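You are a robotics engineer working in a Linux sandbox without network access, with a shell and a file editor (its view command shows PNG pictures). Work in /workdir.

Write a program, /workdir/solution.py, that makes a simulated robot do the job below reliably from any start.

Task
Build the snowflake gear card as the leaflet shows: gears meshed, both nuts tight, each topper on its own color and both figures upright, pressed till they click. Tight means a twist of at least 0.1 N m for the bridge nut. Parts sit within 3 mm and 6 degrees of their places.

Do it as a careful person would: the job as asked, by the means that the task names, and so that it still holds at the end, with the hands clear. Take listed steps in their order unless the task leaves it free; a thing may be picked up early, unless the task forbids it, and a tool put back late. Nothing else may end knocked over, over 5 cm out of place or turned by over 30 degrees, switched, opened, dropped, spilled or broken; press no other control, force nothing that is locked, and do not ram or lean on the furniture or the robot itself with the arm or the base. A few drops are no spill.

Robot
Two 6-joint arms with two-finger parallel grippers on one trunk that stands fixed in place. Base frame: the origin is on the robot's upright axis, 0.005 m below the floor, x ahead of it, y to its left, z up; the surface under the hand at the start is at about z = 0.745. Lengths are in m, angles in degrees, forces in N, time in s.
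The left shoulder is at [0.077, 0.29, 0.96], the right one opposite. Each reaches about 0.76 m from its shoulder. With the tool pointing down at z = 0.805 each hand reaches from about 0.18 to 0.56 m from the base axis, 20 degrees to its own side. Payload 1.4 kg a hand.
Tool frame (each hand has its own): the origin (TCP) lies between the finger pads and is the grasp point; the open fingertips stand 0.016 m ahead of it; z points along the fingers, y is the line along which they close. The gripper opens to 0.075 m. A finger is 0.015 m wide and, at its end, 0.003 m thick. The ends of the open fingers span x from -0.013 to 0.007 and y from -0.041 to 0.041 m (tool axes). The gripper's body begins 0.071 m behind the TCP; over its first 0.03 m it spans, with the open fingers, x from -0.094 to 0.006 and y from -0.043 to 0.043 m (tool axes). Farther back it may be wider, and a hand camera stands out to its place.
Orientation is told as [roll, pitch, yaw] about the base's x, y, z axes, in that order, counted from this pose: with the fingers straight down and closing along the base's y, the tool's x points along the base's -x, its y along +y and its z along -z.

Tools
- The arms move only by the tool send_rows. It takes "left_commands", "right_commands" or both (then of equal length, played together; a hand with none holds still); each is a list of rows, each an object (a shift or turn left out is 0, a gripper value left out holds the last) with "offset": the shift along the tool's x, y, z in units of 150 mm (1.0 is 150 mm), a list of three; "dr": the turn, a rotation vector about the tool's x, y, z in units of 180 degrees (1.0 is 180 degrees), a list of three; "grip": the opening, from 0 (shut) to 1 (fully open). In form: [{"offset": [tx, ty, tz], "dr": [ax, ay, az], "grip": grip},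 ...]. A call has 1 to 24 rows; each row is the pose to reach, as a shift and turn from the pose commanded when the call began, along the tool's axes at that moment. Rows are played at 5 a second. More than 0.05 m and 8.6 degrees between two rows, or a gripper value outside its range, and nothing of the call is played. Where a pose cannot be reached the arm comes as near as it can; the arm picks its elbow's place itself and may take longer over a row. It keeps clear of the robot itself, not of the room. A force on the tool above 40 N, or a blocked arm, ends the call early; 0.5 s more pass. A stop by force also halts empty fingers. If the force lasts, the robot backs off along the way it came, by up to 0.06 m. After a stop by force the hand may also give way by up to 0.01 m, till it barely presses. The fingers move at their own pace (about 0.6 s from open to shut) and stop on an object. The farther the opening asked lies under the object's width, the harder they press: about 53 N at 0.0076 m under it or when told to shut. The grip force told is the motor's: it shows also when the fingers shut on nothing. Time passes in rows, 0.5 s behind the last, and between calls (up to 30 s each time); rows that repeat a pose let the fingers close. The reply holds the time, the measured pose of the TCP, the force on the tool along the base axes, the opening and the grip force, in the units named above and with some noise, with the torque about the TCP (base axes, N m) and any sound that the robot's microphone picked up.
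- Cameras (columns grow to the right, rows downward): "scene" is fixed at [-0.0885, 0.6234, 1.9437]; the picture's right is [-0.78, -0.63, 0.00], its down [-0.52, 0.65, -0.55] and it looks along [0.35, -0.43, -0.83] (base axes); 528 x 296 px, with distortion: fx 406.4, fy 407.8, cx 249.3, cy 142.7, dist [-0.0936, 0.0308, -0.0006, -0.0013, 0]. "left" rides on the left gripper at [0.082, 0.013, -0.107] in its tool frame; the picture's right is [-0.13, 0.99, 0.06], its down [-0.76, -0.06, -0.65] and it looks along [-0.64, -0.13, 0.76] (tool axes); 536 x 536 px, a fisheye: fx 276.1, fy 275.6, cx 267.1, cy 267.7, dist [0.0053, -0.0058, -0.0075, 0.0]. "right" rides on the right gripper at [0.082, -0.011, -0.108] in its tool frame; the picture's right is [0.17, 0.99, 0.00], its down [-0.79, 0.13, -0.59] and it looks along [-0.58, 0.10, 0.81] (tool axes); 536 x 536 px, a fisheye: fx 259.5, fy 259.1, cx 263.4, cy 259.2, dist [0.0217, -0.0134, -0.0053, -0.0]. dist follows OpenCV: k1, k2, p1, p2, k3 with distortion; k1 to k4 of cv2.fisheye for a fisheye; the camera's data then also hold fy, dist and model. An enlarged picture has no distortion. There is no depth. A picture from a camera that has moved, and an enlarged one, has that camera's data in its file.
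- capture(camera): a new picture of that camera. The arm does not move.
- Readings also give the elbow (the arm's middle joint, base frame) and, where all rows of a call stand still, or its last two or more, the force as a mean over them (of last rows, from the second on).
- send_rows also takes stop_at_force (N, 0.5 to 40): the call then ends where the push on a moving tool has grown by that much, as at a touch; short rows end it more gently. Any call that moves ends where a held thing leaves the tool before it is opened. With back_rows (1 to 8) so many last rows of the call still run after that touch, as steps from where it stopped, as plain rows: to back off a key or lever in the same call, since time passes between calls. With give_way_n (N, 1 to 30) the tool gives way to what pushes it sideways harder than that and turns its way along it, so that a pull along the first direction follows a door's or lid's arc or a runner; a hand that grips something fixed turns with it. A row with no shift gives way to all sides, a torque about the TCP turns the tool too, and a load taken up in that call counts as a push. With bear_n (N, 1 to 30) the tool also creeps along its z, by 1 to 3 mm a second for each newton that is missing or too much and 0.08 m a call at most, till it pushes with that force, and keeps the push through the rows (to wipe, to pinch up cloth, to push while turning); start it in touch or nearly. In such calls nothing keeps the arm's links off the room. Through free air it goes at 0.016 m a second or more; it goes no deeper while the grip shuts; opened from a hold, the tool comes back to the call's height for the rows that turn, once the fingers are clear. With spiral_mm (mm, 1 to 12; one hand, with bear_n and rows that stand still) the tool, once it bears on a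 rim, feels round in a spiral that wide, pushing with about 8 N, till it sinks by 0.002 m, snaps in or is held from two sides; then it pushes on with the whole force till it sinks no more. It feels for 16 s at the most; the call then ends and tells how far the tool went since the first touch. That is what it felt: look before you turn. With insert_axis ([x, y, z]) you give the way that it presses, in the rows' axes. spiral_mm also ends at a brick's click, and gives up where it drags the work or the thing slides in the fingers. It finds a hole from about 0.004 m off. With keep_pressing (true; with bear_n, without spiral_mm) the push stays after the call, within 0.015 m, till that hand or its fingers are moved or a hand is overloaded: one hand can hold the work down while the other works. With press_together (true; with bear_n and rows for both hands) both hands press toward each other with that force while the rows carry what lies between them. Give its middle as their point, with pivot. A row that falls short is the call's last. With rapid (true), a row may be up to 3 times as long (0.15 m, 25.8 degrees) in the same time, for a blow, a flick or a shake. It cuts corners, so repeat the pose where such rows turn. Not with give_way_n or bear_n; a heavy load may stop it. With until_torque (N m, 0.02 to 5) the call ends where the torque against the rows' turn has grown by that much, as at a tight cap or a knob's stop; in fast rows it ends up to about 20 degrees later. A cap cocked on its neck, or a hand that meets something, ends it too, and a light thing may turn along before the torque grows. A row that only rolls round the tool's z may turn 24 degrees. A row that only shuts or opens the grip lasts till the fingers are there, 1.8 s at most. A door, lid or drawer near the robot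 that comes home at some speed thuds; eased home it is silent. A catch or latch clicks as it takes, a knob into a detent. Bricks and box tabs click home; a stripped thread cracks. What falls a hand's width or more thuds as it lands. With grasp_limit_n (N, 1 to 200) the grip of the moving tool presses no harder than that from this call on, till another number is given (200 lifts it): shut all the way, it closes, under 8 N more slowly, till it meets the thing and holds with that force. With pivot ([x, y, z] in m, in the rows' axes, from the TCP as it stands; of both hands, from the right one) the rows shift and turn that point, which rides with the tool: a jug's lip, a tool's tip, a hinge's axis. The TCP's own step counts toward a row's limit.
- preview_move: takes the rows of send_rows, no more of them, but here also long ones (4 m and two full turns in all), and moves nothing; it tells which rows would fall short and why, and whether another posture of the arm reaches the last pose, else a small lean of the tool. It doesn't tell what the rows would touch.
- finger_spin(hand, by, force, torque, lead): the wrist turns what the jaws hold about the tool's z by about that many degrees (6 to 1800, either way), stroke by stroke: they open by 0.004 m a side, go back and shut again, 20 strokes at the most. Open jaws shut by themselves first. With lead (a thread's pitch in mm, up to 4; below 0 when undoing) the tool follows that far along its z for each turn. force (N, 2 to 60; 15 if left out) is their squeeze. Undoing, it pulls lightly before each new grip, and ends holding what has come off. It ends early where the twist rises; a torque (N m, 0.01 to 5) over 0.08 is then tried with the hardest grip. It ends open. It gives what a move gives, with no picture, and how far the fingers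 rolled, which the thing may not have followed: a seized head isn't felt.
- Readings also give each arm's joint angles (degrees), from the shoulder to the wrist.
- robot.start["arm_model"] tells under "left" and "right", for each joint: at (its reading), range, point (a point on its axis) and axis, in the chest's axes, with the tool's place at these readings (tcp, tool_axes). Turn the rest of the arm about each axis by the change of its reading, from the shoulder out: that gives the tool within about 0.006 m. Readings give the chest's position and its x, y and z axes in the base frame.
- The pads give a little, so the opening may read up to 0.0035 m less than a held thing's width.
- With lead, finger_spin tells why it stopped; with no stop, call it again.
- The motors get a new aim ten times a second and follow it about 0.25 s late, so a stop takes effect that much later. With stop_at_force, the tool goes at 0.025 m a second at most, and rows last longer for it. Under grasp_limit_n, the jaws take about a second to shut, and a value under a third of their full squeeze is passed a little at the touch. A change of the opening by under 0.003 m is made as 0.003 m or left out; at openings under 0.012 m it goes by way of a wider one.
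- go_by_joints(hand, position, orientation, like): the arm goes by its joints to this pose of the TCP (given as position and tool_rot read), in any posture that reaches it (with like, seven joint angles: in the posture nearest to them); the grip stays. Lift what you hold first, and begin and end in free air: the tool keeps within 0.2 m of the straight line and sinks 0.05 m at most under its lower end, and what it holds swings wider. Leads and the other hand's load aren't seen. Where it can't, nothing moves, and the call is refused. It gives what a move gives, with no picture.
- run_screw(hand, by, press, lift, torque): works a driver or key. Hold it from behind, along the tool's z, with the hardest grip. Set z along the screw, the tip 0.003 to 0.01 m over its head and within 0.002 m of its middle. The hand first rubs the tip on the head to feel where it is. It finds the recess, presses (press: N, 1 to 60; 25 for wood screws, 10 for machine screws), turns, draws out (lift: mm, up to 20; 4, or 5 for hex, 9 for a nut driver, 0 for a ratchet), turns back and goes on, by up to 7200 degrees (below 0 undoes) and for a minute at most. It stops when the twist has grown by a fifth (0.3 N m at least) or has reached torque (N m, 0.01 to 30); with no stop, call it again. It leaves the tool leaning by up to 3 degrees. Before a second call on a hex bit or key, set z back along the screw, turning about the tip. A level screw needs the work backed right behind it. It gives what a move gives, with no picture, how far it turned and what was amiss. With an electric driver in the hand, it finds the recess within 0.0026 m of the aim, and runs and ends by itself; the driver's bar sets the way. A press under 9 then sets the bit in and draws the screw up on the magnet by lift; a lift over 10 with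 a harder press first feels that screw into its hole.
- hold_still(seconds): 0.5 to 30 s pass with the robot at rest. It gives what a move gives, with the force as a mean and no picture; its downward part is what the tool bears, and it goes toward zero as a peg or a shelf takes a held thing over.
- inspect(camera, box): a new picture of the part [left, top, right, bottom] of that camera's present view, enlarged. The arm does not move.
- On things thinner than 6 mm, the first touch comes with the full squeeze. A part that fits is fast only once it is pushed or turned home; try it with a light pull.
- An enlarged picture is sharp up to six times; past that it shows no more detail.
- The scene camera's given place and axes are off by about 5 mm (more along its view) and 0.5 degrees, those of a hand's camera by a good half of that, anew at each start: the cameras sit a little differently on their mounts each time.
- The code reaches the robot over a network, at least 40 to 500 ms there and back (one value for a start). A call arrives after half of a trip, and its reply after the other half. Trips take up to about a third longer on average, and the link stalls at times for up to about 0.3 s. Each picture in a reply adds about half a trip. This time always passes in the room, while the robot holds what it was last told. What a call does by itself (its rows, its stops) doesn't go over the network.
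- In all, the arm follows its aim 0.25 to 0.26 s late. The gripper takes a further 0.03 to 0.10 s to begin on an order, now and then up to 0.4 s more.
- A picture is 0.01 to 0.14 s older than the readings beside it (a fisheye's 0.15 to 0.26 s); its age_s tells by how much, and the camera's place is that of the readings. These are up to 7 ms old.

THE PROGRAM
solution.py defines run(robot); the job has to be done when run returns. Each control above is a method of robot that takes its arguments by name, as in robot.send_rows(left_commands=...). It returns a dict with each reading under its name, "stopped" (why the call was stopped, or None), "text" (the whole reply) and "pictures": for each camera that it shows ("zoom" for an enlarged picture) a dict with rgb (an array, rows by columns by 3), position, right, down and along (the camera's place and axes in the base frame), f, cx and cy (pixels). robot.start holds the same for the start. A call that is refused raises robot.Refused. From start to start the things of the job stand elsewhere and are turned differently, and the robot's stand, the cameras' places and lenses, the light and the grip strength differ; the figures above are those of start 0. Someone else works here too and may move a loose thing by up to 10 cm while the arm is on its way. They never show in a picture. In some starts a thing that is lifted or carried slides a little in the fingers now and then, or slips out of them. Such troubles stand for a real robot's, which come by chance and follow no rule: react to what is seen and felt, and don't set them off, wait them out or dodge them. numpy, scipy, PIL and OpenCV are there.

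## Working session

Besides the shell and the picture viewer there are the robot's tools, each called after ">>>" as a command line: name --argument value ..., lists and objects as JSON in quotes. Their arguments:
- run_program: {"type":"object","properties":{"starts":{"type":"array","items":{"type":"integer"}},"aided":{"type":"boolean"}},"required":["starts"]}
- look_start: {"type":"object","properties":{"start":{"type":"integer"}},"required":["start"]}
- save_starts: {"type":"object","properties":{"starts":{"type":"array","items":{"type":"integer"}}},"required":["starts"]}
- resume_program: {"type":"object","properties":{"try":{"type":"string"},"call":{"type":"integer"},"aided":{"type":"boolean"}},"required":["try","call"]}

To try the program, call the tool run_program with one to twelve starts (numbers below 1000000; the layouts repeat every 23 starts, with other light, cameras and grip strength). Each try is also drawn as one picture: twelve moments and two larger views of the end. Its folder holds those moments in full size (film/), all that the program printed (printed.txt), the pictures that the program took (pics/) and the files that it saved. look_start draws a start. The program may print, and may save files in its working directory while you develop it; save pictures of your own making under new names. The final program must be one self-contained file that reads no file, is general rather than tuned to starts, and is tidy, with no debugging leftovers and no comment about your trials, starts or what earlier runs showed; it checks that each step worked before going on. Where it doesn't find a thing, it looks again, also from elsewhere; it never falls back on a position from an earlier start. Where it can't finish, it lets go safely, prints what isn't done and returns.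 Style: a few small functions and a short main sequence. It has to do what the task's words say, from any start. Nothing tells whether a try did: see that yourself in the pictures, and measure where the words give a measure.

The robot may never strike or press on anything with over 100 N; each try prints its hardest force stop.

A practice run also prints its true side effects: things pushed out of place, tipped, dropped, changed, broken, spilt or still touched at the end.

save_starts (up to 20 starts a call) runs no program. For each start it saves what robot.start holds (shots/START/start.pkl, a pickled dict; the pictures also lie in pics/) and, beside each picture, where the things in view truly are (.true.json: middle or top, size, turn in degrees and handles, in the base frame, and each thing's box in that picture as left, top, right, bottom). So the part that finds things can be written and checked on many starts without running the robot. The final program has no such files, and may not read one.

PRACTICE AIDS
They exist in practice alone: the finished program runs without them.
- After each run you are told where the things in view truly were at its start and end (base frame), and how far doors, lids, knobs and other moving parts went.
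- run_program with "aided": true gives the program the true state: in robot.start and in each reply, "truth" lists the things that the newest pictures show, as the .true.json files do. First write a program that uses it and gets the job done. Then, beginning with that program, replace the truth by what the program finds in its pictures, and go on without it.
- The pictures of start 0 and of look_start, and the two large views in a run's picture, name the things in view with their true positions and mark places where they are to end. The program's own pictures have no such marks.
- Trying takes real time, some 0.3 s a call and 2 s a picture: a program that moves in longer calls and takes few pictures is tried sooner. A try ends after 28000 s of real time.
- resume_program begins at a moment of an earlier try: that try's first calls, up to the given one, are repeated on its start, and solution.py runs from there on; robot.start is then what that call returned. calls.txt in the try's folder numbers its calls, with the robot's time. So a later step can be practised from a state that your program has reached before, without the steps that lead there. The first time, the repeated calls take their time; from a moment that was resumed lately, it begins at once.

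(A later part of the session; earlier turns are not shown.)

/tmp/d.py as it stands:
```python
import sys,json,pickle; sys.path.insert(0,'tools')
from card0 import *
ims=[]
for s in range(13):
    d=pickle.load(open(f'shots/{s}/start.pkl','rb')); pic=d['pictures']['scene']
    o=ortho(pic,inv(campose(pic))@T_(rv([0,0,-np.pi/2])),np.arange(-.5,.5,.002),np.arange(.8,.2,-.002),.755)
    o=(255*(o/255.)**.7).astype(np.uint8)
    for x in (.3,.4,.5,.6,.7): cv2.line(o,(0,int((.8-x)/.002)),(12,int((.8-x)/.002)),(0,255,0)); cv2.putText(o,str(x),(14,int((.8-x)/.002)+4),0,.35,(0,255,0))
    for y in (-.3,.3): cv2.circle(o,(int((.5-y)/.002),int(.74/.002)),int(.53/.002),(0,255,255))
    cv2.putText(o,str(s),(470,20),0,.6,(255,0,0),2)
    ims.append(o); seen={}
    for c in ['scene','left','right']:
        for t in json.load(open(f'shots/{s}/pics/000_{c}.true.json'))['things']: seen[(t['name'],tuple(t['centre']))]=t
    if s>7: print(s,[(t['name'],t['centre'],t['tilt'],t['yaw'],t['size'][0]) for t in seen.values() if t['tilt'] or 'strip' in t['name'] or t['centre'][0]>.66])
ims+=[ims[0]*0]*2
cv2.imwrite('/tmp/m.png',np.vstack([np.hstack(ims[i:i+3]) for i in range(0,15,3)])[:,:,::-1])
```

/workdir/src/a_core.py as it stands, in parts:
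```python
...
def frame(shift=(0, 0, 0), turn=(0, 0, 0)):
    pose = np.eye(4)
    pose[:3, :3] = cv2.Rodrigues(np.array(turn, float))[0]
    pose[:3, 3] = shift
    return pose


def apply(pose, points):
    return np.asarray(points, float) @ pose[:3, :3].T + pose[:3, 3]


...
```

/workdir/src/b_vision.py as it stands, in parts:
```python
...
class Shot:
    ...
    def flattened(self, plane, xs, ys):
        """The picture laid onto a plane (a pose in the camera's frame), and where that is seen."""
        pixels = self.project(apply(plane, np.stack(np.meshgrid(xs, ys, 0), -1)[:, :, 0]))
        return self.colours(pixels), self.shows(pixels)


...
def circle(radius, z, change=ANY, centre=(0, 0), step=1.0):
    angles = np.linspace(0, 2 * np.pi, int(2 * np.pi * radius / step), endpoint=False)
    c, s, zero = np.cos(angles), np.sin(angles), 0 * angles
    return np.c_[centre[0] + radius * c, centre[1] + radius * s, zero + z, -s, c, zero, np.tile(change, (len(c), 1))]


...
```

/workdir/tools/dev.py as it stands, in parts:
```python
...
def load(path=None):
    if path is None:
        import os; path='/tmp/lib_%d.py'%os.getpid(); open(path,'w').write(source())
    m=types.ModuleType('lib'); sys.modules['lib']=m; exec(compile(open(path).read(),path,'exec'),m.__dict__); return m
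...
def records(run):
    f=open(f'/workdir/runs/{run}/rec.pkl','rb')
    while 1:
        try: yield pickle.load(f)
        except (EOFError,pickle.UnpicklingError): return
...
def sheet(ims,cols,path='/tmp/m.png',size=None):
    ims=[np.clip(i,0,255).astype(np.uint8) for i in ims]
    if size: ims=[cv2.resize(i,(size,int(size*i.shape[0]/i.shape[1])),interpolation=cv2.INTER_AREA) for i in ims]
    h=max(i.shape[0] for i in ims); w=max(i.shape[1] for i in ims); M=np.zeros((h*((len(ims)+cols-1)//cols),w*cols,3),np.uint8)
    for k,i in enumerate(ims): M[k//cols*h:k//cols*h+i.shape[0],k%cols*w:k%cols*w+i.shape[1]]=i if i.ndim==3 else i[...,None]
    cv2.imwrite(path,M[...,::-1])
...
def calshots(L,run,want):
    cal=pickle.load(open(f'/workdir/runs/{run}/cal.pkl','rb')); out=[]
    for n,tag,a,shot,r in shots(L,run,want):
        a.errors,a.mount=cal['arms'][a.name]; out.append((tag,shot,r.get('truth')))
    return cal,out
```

View /tmp/m.png

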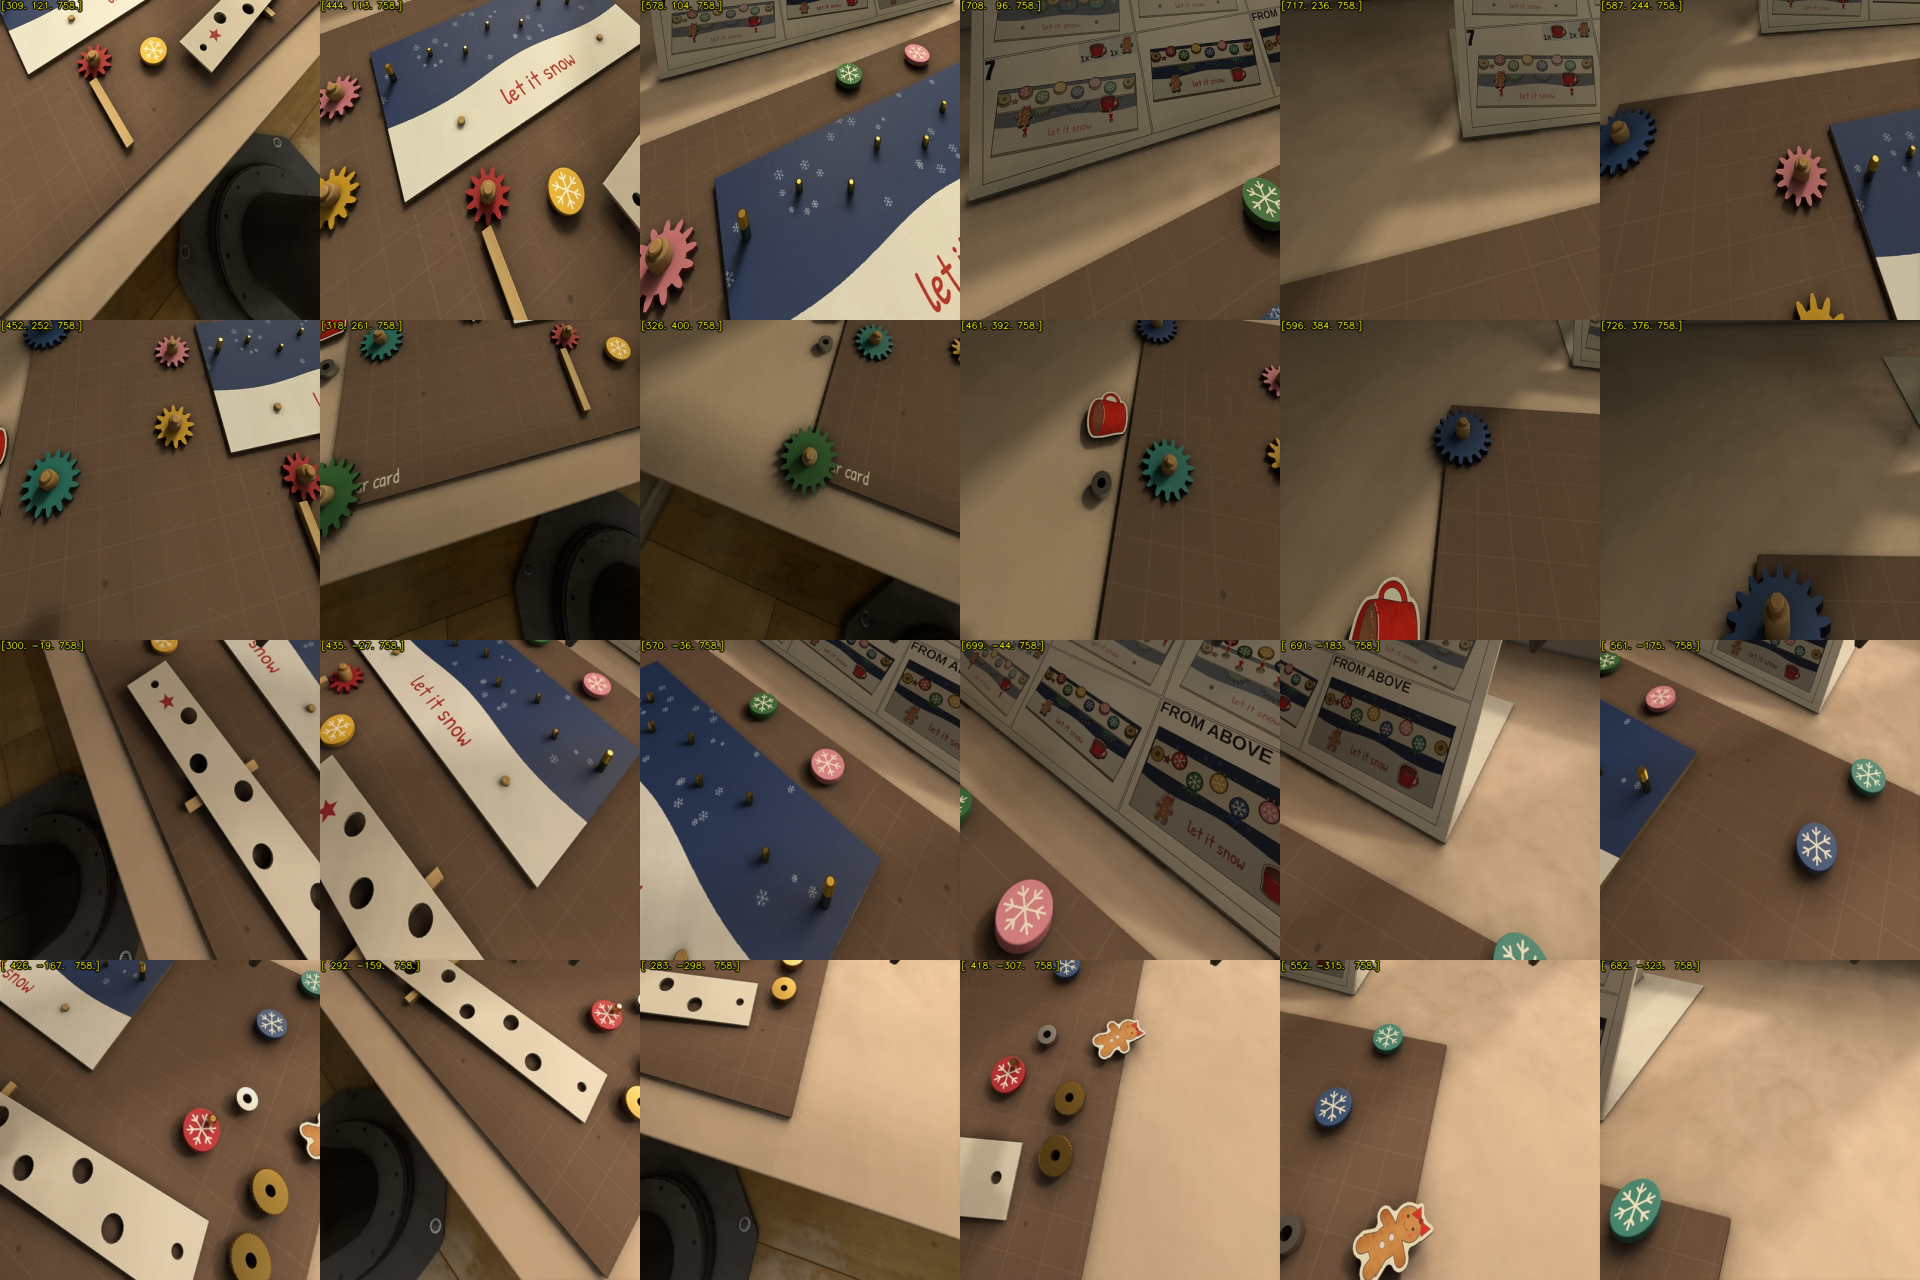

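View /tmp/m2.png

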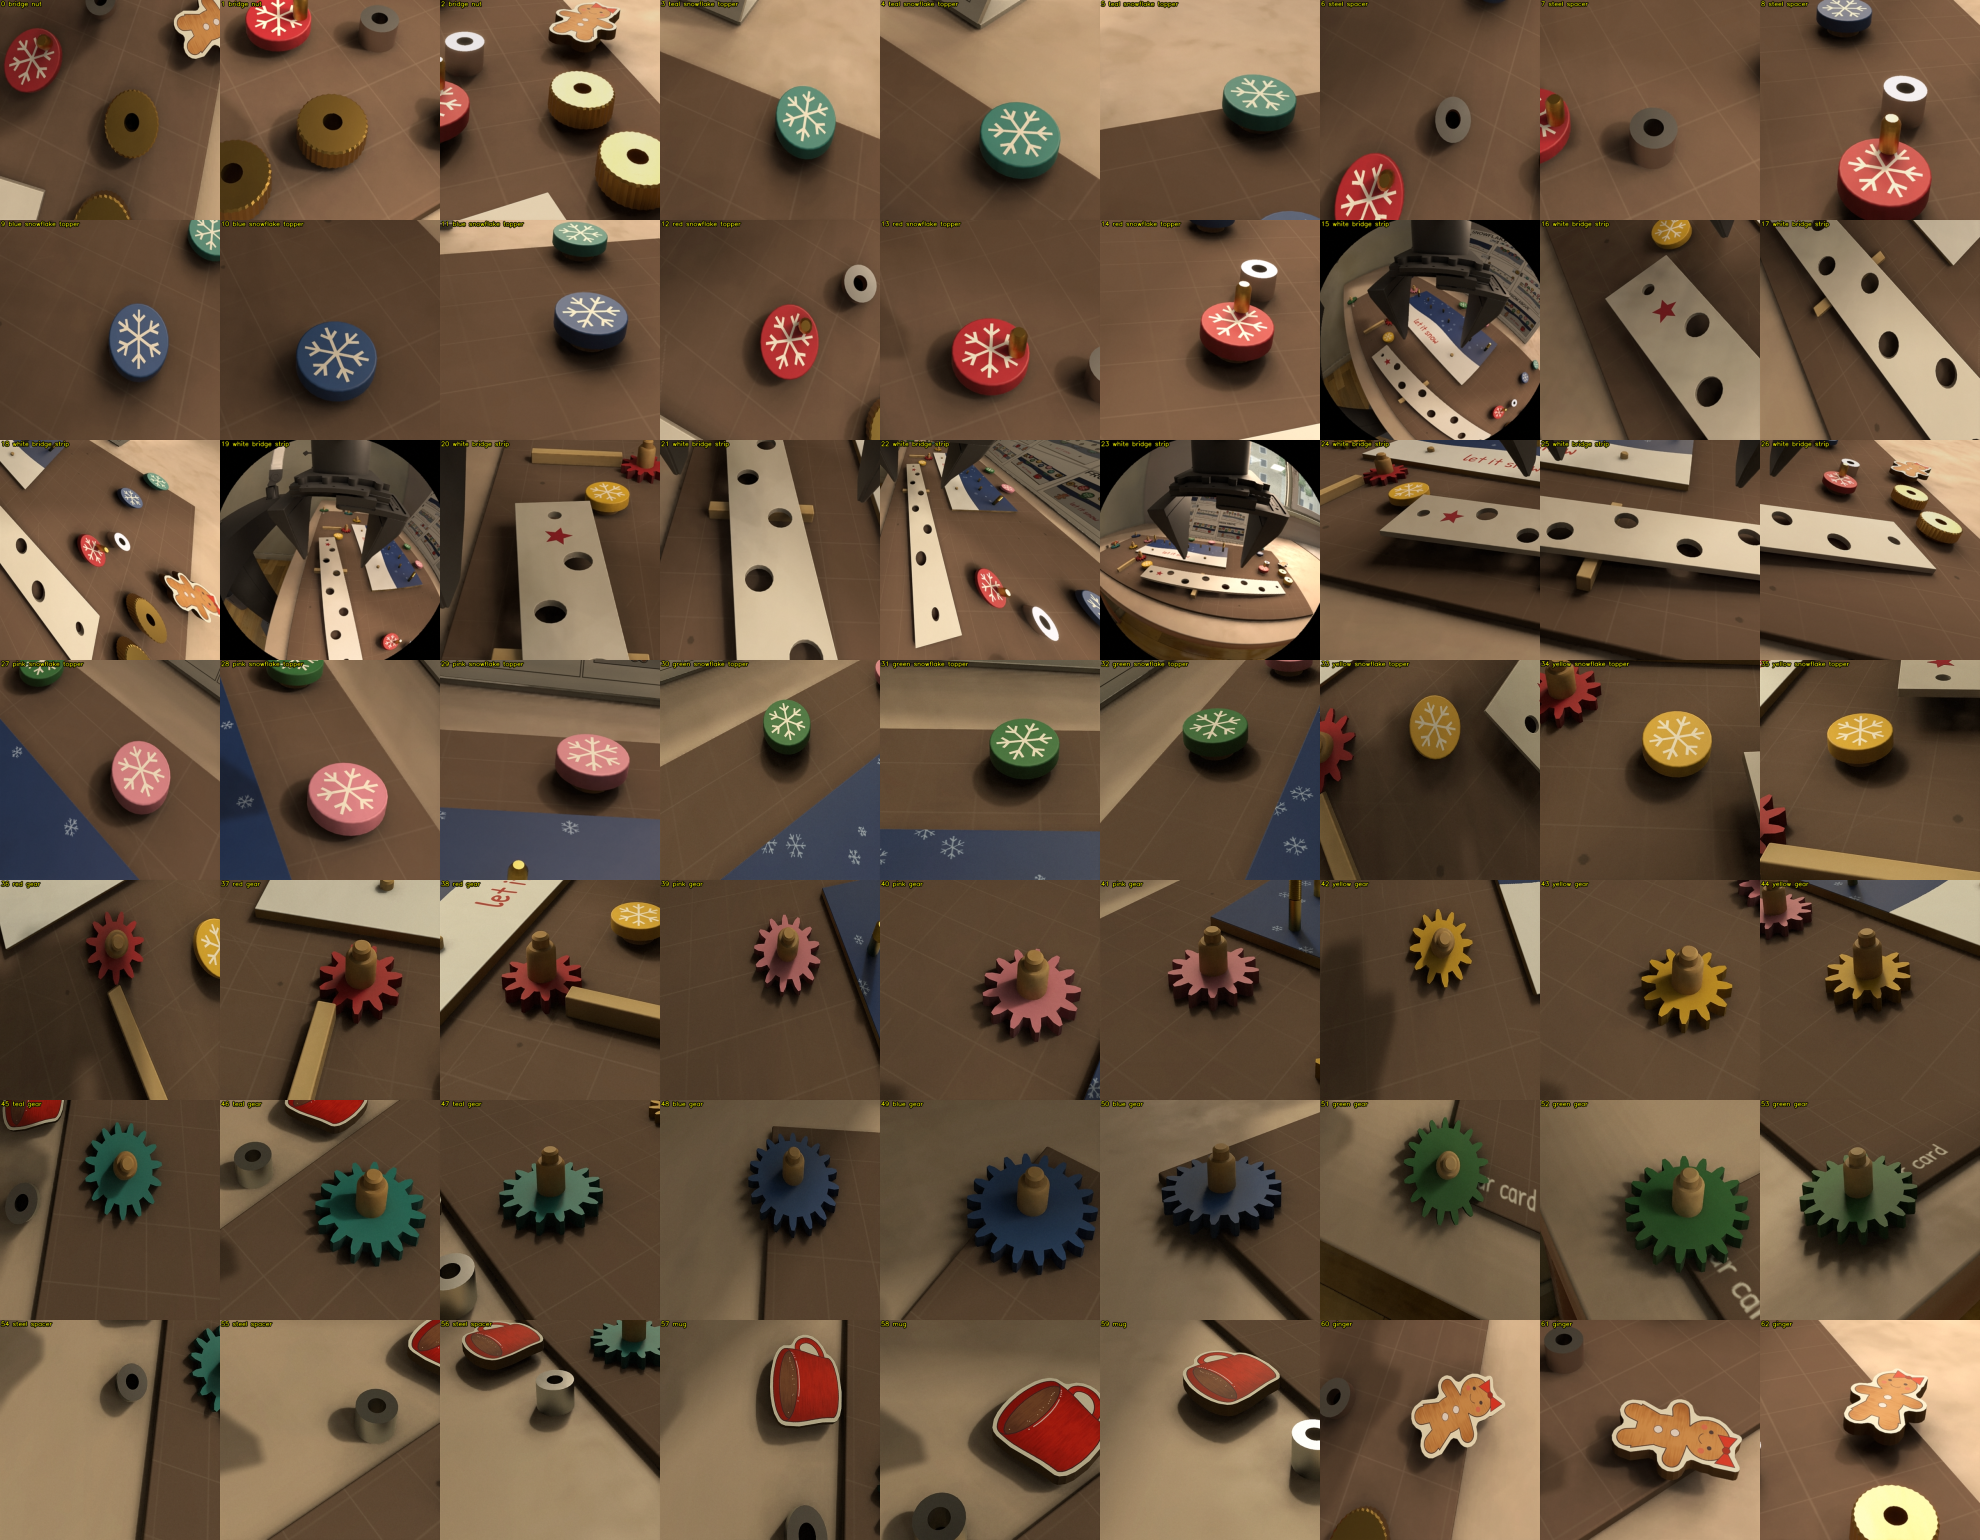

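```bash
cd /workdir && cat > /tmp/t5.py <<'E'
import sys; sys.path.insert(0,'/workdir/tools')
from dev import *
L=load(); inv=np.linalg.inv
R=list(records('013_start0')); st=R[0][2]
for name,kw,r,tag in R:
    if name=='inspect' and (tag[0]=='tile' or 'nut' in tag[1]):
        p=r['pictures']['zoom']; c=st['pictures'][kw['camera']]; b=kw['box']
        K=np.array([[c['f'],0,c['cx']],[0,c['fy'],c['cy']],[0,0,1]])
        mx,my=(b[0]+b[2])/2,(b[1]+b[3])/2
        und=cv2.fisheye.undistortPoints(np.array([[b[:2],b[2:],(mx,my)]],float),K,np.array(c['dist']))[0]
        print(b,und.ravel(),'->',np.array([-p['cx'],-p['cy'],536-p['cx'],536-p['cy'],268-p['cx'],268-p['cy']])/p['f'],round(p['f']))
E
python /tmp/t5.py
```

```text
[178, 23, 375, 220] [-0.48 -1.31  0.42 -0.18  0.04 -0.59] -> [-0.53 -1.35  0.65 -0.17  0.06 -0.76] 454
[185, 24, 380, 219] [-0.43 -1.29  0.44 -0.19  0.06 -0.59] -> [-0.49 -1.36  0.69 -0.18  0.1  -0.77] 455
[182, 25, 377, 219] [-0.45 -1.29  0.42 -0.19  0.05 -0.58] -> [-0.5  -1.34  0.66 -0.18  0.08 -0.76] 463
[181, 24, 377, 219] [-0.46 -1.3   0.42 -0.19  0.05 -0.59] -> [-0.51 -1.35  0.66 -0.18  0.08 -0.76] 458
[181, 23, 378, 221] [-0.46 -1.31  0.43 -0.18  0.05 -0.58] -> [-0.52 -1.36  0.67 -0.17  0.08 -0.77] 450
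[177, 29, 375, 226] [-0.47 -1.25  0.42 -0.16  0.04 -0.56] -> [-0.51 -1.29  0.62 -0.15  0.06 -0.72] 471
[180, 24, 376, 220] [-0.46 -1.3   0.42 -0.18  0.04 -0.58] -> [-0.52 -1.35  0.65 -0.17  0.07 -0.76] 458
[181, 22, 377, 217] [-0.46 -1.32  0.43 -0.2   0.05 -0.6 ] -> [-0.52 -1.37  0.67 -0.19  0.08 -0.78] 452
[183, 24, 380, 220] [-0.45 -1.29  0.44 -0.19  0.06 -0.58] -> [-0.5  -1.36  0.68 -0.17  0.09 -0.77] 454
[178, 24, 375, 220] [-0.48 -1.3   0.42 -0.18  0.04 -0.58] -> [-0.52 -1.34  0.64 -0.17  0.06 -0.76] 459
[180, 25, 375, 219] [-0.46 -1.29  0.42 -0.19  0.04 -0.58] -> [-0.51 -1.33  0.64 -0.18  0.07 -0.76] 464
[180, 27, 375, 222] [-0.46 -1.27  0.42 -0.18  0.04 -0.57] -> [-0.51 -1.31  0.64 -0.17  0.06 -0.74] 469
[177, 47, 359, 229] [-0.45 -1.12  0.39 -0.12  0.02 -0.5 ] -> [-0.48 -1.13  0.54 -0.12  0.03 -0.62] 528
[171, 46, 354, 229] [-0.49 -1.14  0.36 -0.12 -0.   -0.51] -> [-0.51 -1.14  0.5  -0.12 -0.   -0.63] 526
[174, 44, 356, 226] [-0.48 -1.15  0.37 -0.13  0.01 -0.52] -> [-0.5  -1.15  0.52 -0.13  0.01 -0.64] 523
[174, 46, 358, 229] [-0.47 -1.13  0.38 -0.12  0.01 -0.51] -> [-0.49 -1.14  0.53 -0.12  0.02 -0.63] 524
[172, 50, 356, 234] [-0.48 -1.1   0.37 -0.1   0.   -0.48] -> [-0.5 -1.1  0.5 -0.1  0.  -0.6] 535
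[176, 47, 359, 230] [-0.46 -1.12  0.39 -0.12  0.02 -0.5 ] -> [-0.48 -1.13  0.53 -0.11  0.03 -0.62] 526
[173, 47, 355, 229] [-0.48 -1.12  0.37 -0.12  0.   -0.5 ] -> [-0.5  -1.12  0.51 -0.12  0.   -0.62] 532
[173, 45, 356, 228] [-0.48 -1.14  0.37 -0.13  0.   -0.51] -> [-0.51 -1.14  0.52 -0.12  0.01 -0.63] 523
[174, 44, 357, 227] [-0.48 -1.15  0.38 -0.13  0.01 -0.51] -> [-0.5  -1.16  0.53 -0.12  0.01 -0.64] 520
[174, 45, 357, 228] [-0.48 -1.14  0.38 -0.13  0.01 -0.51] -> [-0.5  -1.15  0.53 -0.12  0.01 -0.63] 522
[173, 44, 357, 228] [-0.48 -1.15  0.38 -0.13  0.01 -0.51] -> [-0.51 -1.16  0.53 -0.12  0.01 -0.64] 518
[174, 44, 357, 227] [-0.48 -1.15  0.38 -0.13  0.01 -0.51] -> [-0.5  -1.16  0.53 -0.12  0.01 -0.64] 520
[225, 47, 334, 157] [-0.19 -1.07  0.29 -0.43  0.07 -0.69] -> [-0.25 -1.1   0.43 -0.42  0.09 -0.76] 787
[210, 142, 311, 243] [-0.22 -0.49  0.19 -0.06 -0.01 -0.26] -> [-0.23 -0.49  0.2  -0.06 -0.01 -0.28] 1251
[210, 134, 311, 235] [-0.23 -0.53  0.19 -0.09 -0.01 -0.3 ] -> [-0.23 -0.53  0.21 -0.09 -0.01 -0.31] 1229
```

```bash
cd /workdir && cat > /tmp/t6.py <<'E'
import sys; sys.path.insert(0,'/workdir/tools')
from dev import *
L=load(); inv=np.linalg.inv
cal,S=calshots(L,'013_start0',lambda t:t[0]=='part'); u=cal['unit']
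names=set()
for t,s,tr in S:
    for x in tr or []:
        if x['name'] not in names and ('fig' in x['name'] or 'nut' in x['name'] or not any(w in x['name'] for w in('gear','topper','spacer','strip'))): print(x)
        names.add(x['name'])
print(names)
ims=[]
for i,z,c in((57,757,(475,432)),(58,757,(475,432)),(60,763,(458,-277)),(61,763,(458,-277)),(9,764,None),(12,764,None),(42,758.5,None),(45,758.5,None)):
    t,s,_=S[i]; c=c or t[2][:2]; r=28 if i>50 else 20
    xs=np.linspace(-r,r,480)*u
    f,m=s.flattened(inv(s.pose)@L.frame((*c,z)),xs,-xs); ims.append(f)
sheet(ims,4)
E
python /tmp/t6.py
```

```text
{'name': 'bridge nut', 'centre': [0.416, -0.253, 0.757], 'size': [0.025, 0.025, 0.013], 'yaw': -5.0, 'tilt': 0, 'foot_top_z': [0.751, 0.763]}
{'green gear', 'green snowflake topper', 'teal snowflake topper', 'red snowflake topper', 'yellow snowflake topper', 'white bridge strip', 'pink gear', 'blue gear', 'teal gear', 'blue snowflake topper', 'pink snowflake topper', 'red gear', 'bridge nut', 'yellow gear', 'steel spacer'}
```

View /tmp/m.png

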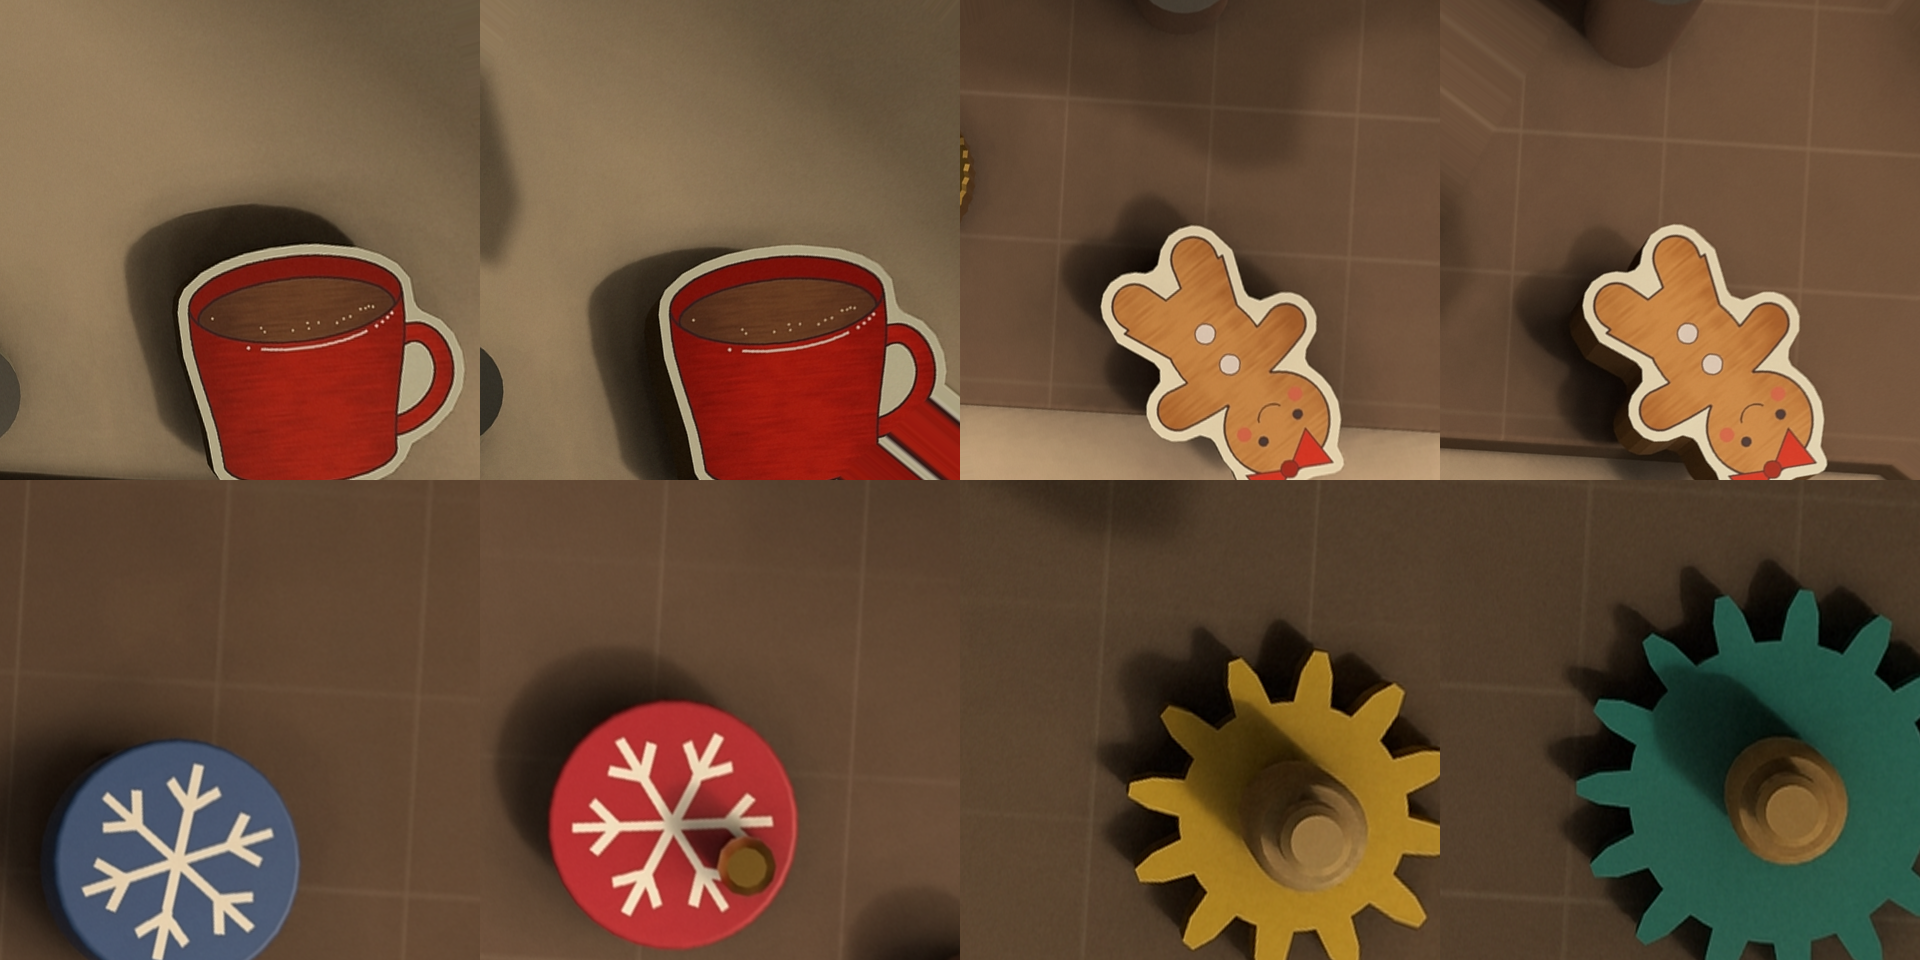

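```bash
cd /workdir && cat > /tmp/t7.py <<'E'
import sys; sys.path.insert(0,'/workdir/tools')
from dev import *
from scipy import optimize, spatial
L=load(); inv=np.linalg.inv
cal,S=calshots(L,'013_start0',lambda t:t[0]=='part'); u=cal['unit']
ims=[]; out={}
for name,i,z,c,a in(('mug',57,757,(485,411),5),('ginger',60,763,(461,-297),218)):
    t,s,_=S[i]; xs=np.arange(-450,451)/20; P=L.frame((*c,z),L.Z*a*L.DEG)
    for it in range(3):
        f,m=s.flattened(inv(s.pose)@P,xs*u,-xs*u)
        if name=='mug': mask=(f[...,2]>95)&(f[...,1]>.88*f[...,0])|(f[...,0]>2*f[...,1]+20)
        else: mask=(f[...,1]>.86*f[...,0])&(f[...,1]>140)
        mask=cv2.morphologyEx(mask.astype(np.uint8),cv2.MORPH_OPEN,np.ones((5,5)))
        cn=max(cv2.findContours(mask,cv2.RETR_EXTERNAL,cv2.CHAIN_APPROX_NONE)[0],key=cv2.contourArea)
        p=(cn[:,0]-450)/20*(1,-1); tree=spatial.cKDTree(p)
        def cost(x):
            T=L.frame((x[0],0,0),L.Z*x[1]*L.DEG); q=L.apply(inv(T),np.c_[p,0*p[:,0]]); q=q[q[:,0]<0]*(-1,1,1)
            return np.minimum(tree.query(L.apply(T,q)[:,:2])[0],.6).mean()
        r=optimize.minimize(cost,[0.1,0.1],method='Nelder-Mead',options=dict(initial_simplex=[[0,0],[1,0],[0,3]]))
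        print(name,r.x,r.fun,p.min(0),p.max(0))
        if it<2: P=P@L.frame((r.x[0]*u,(p[:,1].min()+p[:,1].max())/2*u,0),L.Z*r.x[1]*L.DEG)
    ap=cv2.approxPolyDP(cn,3,True); out[name]=P
    print([tuple(x) for x in ((ap[:,0]-450)/20*(1,-1)).round(1).tolist()])
    f=np.ascontiguousarray(f.clip(0,255).astype(np.uint8))
    for k in range(-20,21,5):
        cv2.line(f,(450+20*k,0),(450+20*k,900),(0,160,255),1); cv2.line(f,(0,450+20*k),(900,450+20*k),(0,160,255),1)
    for q in ap[:,0]: cv2.circle(f,tuple(map(int,q)),3,(0,255,0),-1)
    ims.append(f)
sheet(ims,2); pickle.dump(out,open('/tmp/fig.pkl','wb'))
E
python /tmp/t7.py
```

```text
mug [-0.03  0.74] 0.23902441539866712 [-13.9  -14.45] [18.85 14.8 ]
mug [0. 0.] 0.23782195282849627 [-13.8 -14.6] [18.9 14.6]
mug [0. 0.] 0.23782195282849627 [-13.8 -14.6] [18.9 14.6]
[(12.3, 11.3), (10.6, 12.5), (7.7, 13.6), (3.0, 14.5), (0.1, 14.6), (-5.4, 14.2), (-8.0, 13.6), (-10.6, 12.4), (-12.8, 10.8), (-13.4, 9.7), (-13.8, 8.2), (-13.6, 2.8), (-11.8, -6.0), (-11.4, -10.7), (-10.9, -11.7), (-9.4, -13.0), (-7.1, -13.8), (-2.0, -14.6), (4.0, -14.4), (6.8, -14.0), (9.2, -13.0), (11.0, -11.5), (12.0, -9.8), (14.6, -8.4), (17.1, -6.2), (18.4, -3.9), (18.8, -2.0), (18.8, 0.4), (18.0, 2.6), (16.9, 4.0), (14.6, 5.4), (14.0, 6.2), (13.6, 9.4)]
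ginger [ 0.81 -0.04] 0.5077824071721742 [-12.75 -15.45] [10.65 18.55]
ginger [0.02 0.09] 0.507329571221934 [-13.6 -17. ] [ 9.85 17.  ]
ginger [0.03 0.09] 0.5071784976189981 [-13.6 -17. ] [ 9.8 17. ]
[(4.8, 17.0), (4.0, 16.9), (1.4, 15.5), (0.0, 15.4), (-1.6, 15.6), (-3.8, 16.8), (-5.2, 16.6), (-5.6, 15.8), (-6.0, 14.4), (-8.2, 12.2), (-9.2, 10.2), (-9.6, 8.4), (-9.5, 6.6), (-9.1, 5.1), (-9.2, 4.0), (-10.0, 3.2), (-12.2, 2.4), (-13.4, 0.9), (-13.6, 0.0), (-13.6, -1.2), (-12.9, -2.8), (-11.7, -3.8), (-9.4, -4.4), (-8.5, -5.8), (-8.6, -6.8), (-10.3, -11.0), (-9.8, -14.4), (-9.2, -15.5), (-8.4, -16.4), (-7.1, -16.9), (-5.4, -17.0), (-3.8, -16.4), (-2.4, -15.2), (-1.8, -15.0), (-0.6, -15.2), (0.2, -16.1), (1.6, -16.8), (3.2, -16.9), (5.0, -16.1), (5.8, -15.4), (6.4, -14.2), (6.8, -10.8), (4.9, -6.4), (4.8, -5.4), (5.7, -4.2), (7.6, -3.8), (8.8, -2.9), (9.4, -2.0), (9.8, -0.1), (9.6, 1.0), (9.0, 2.0), (7.8, 2.9), (5.9, 3.6), (5.1, 4.7), (5.6, 7.6), (5.4, 9.3), (5.8, 10.6), (5.8, 14.8), (5.6, 16.4)]
```

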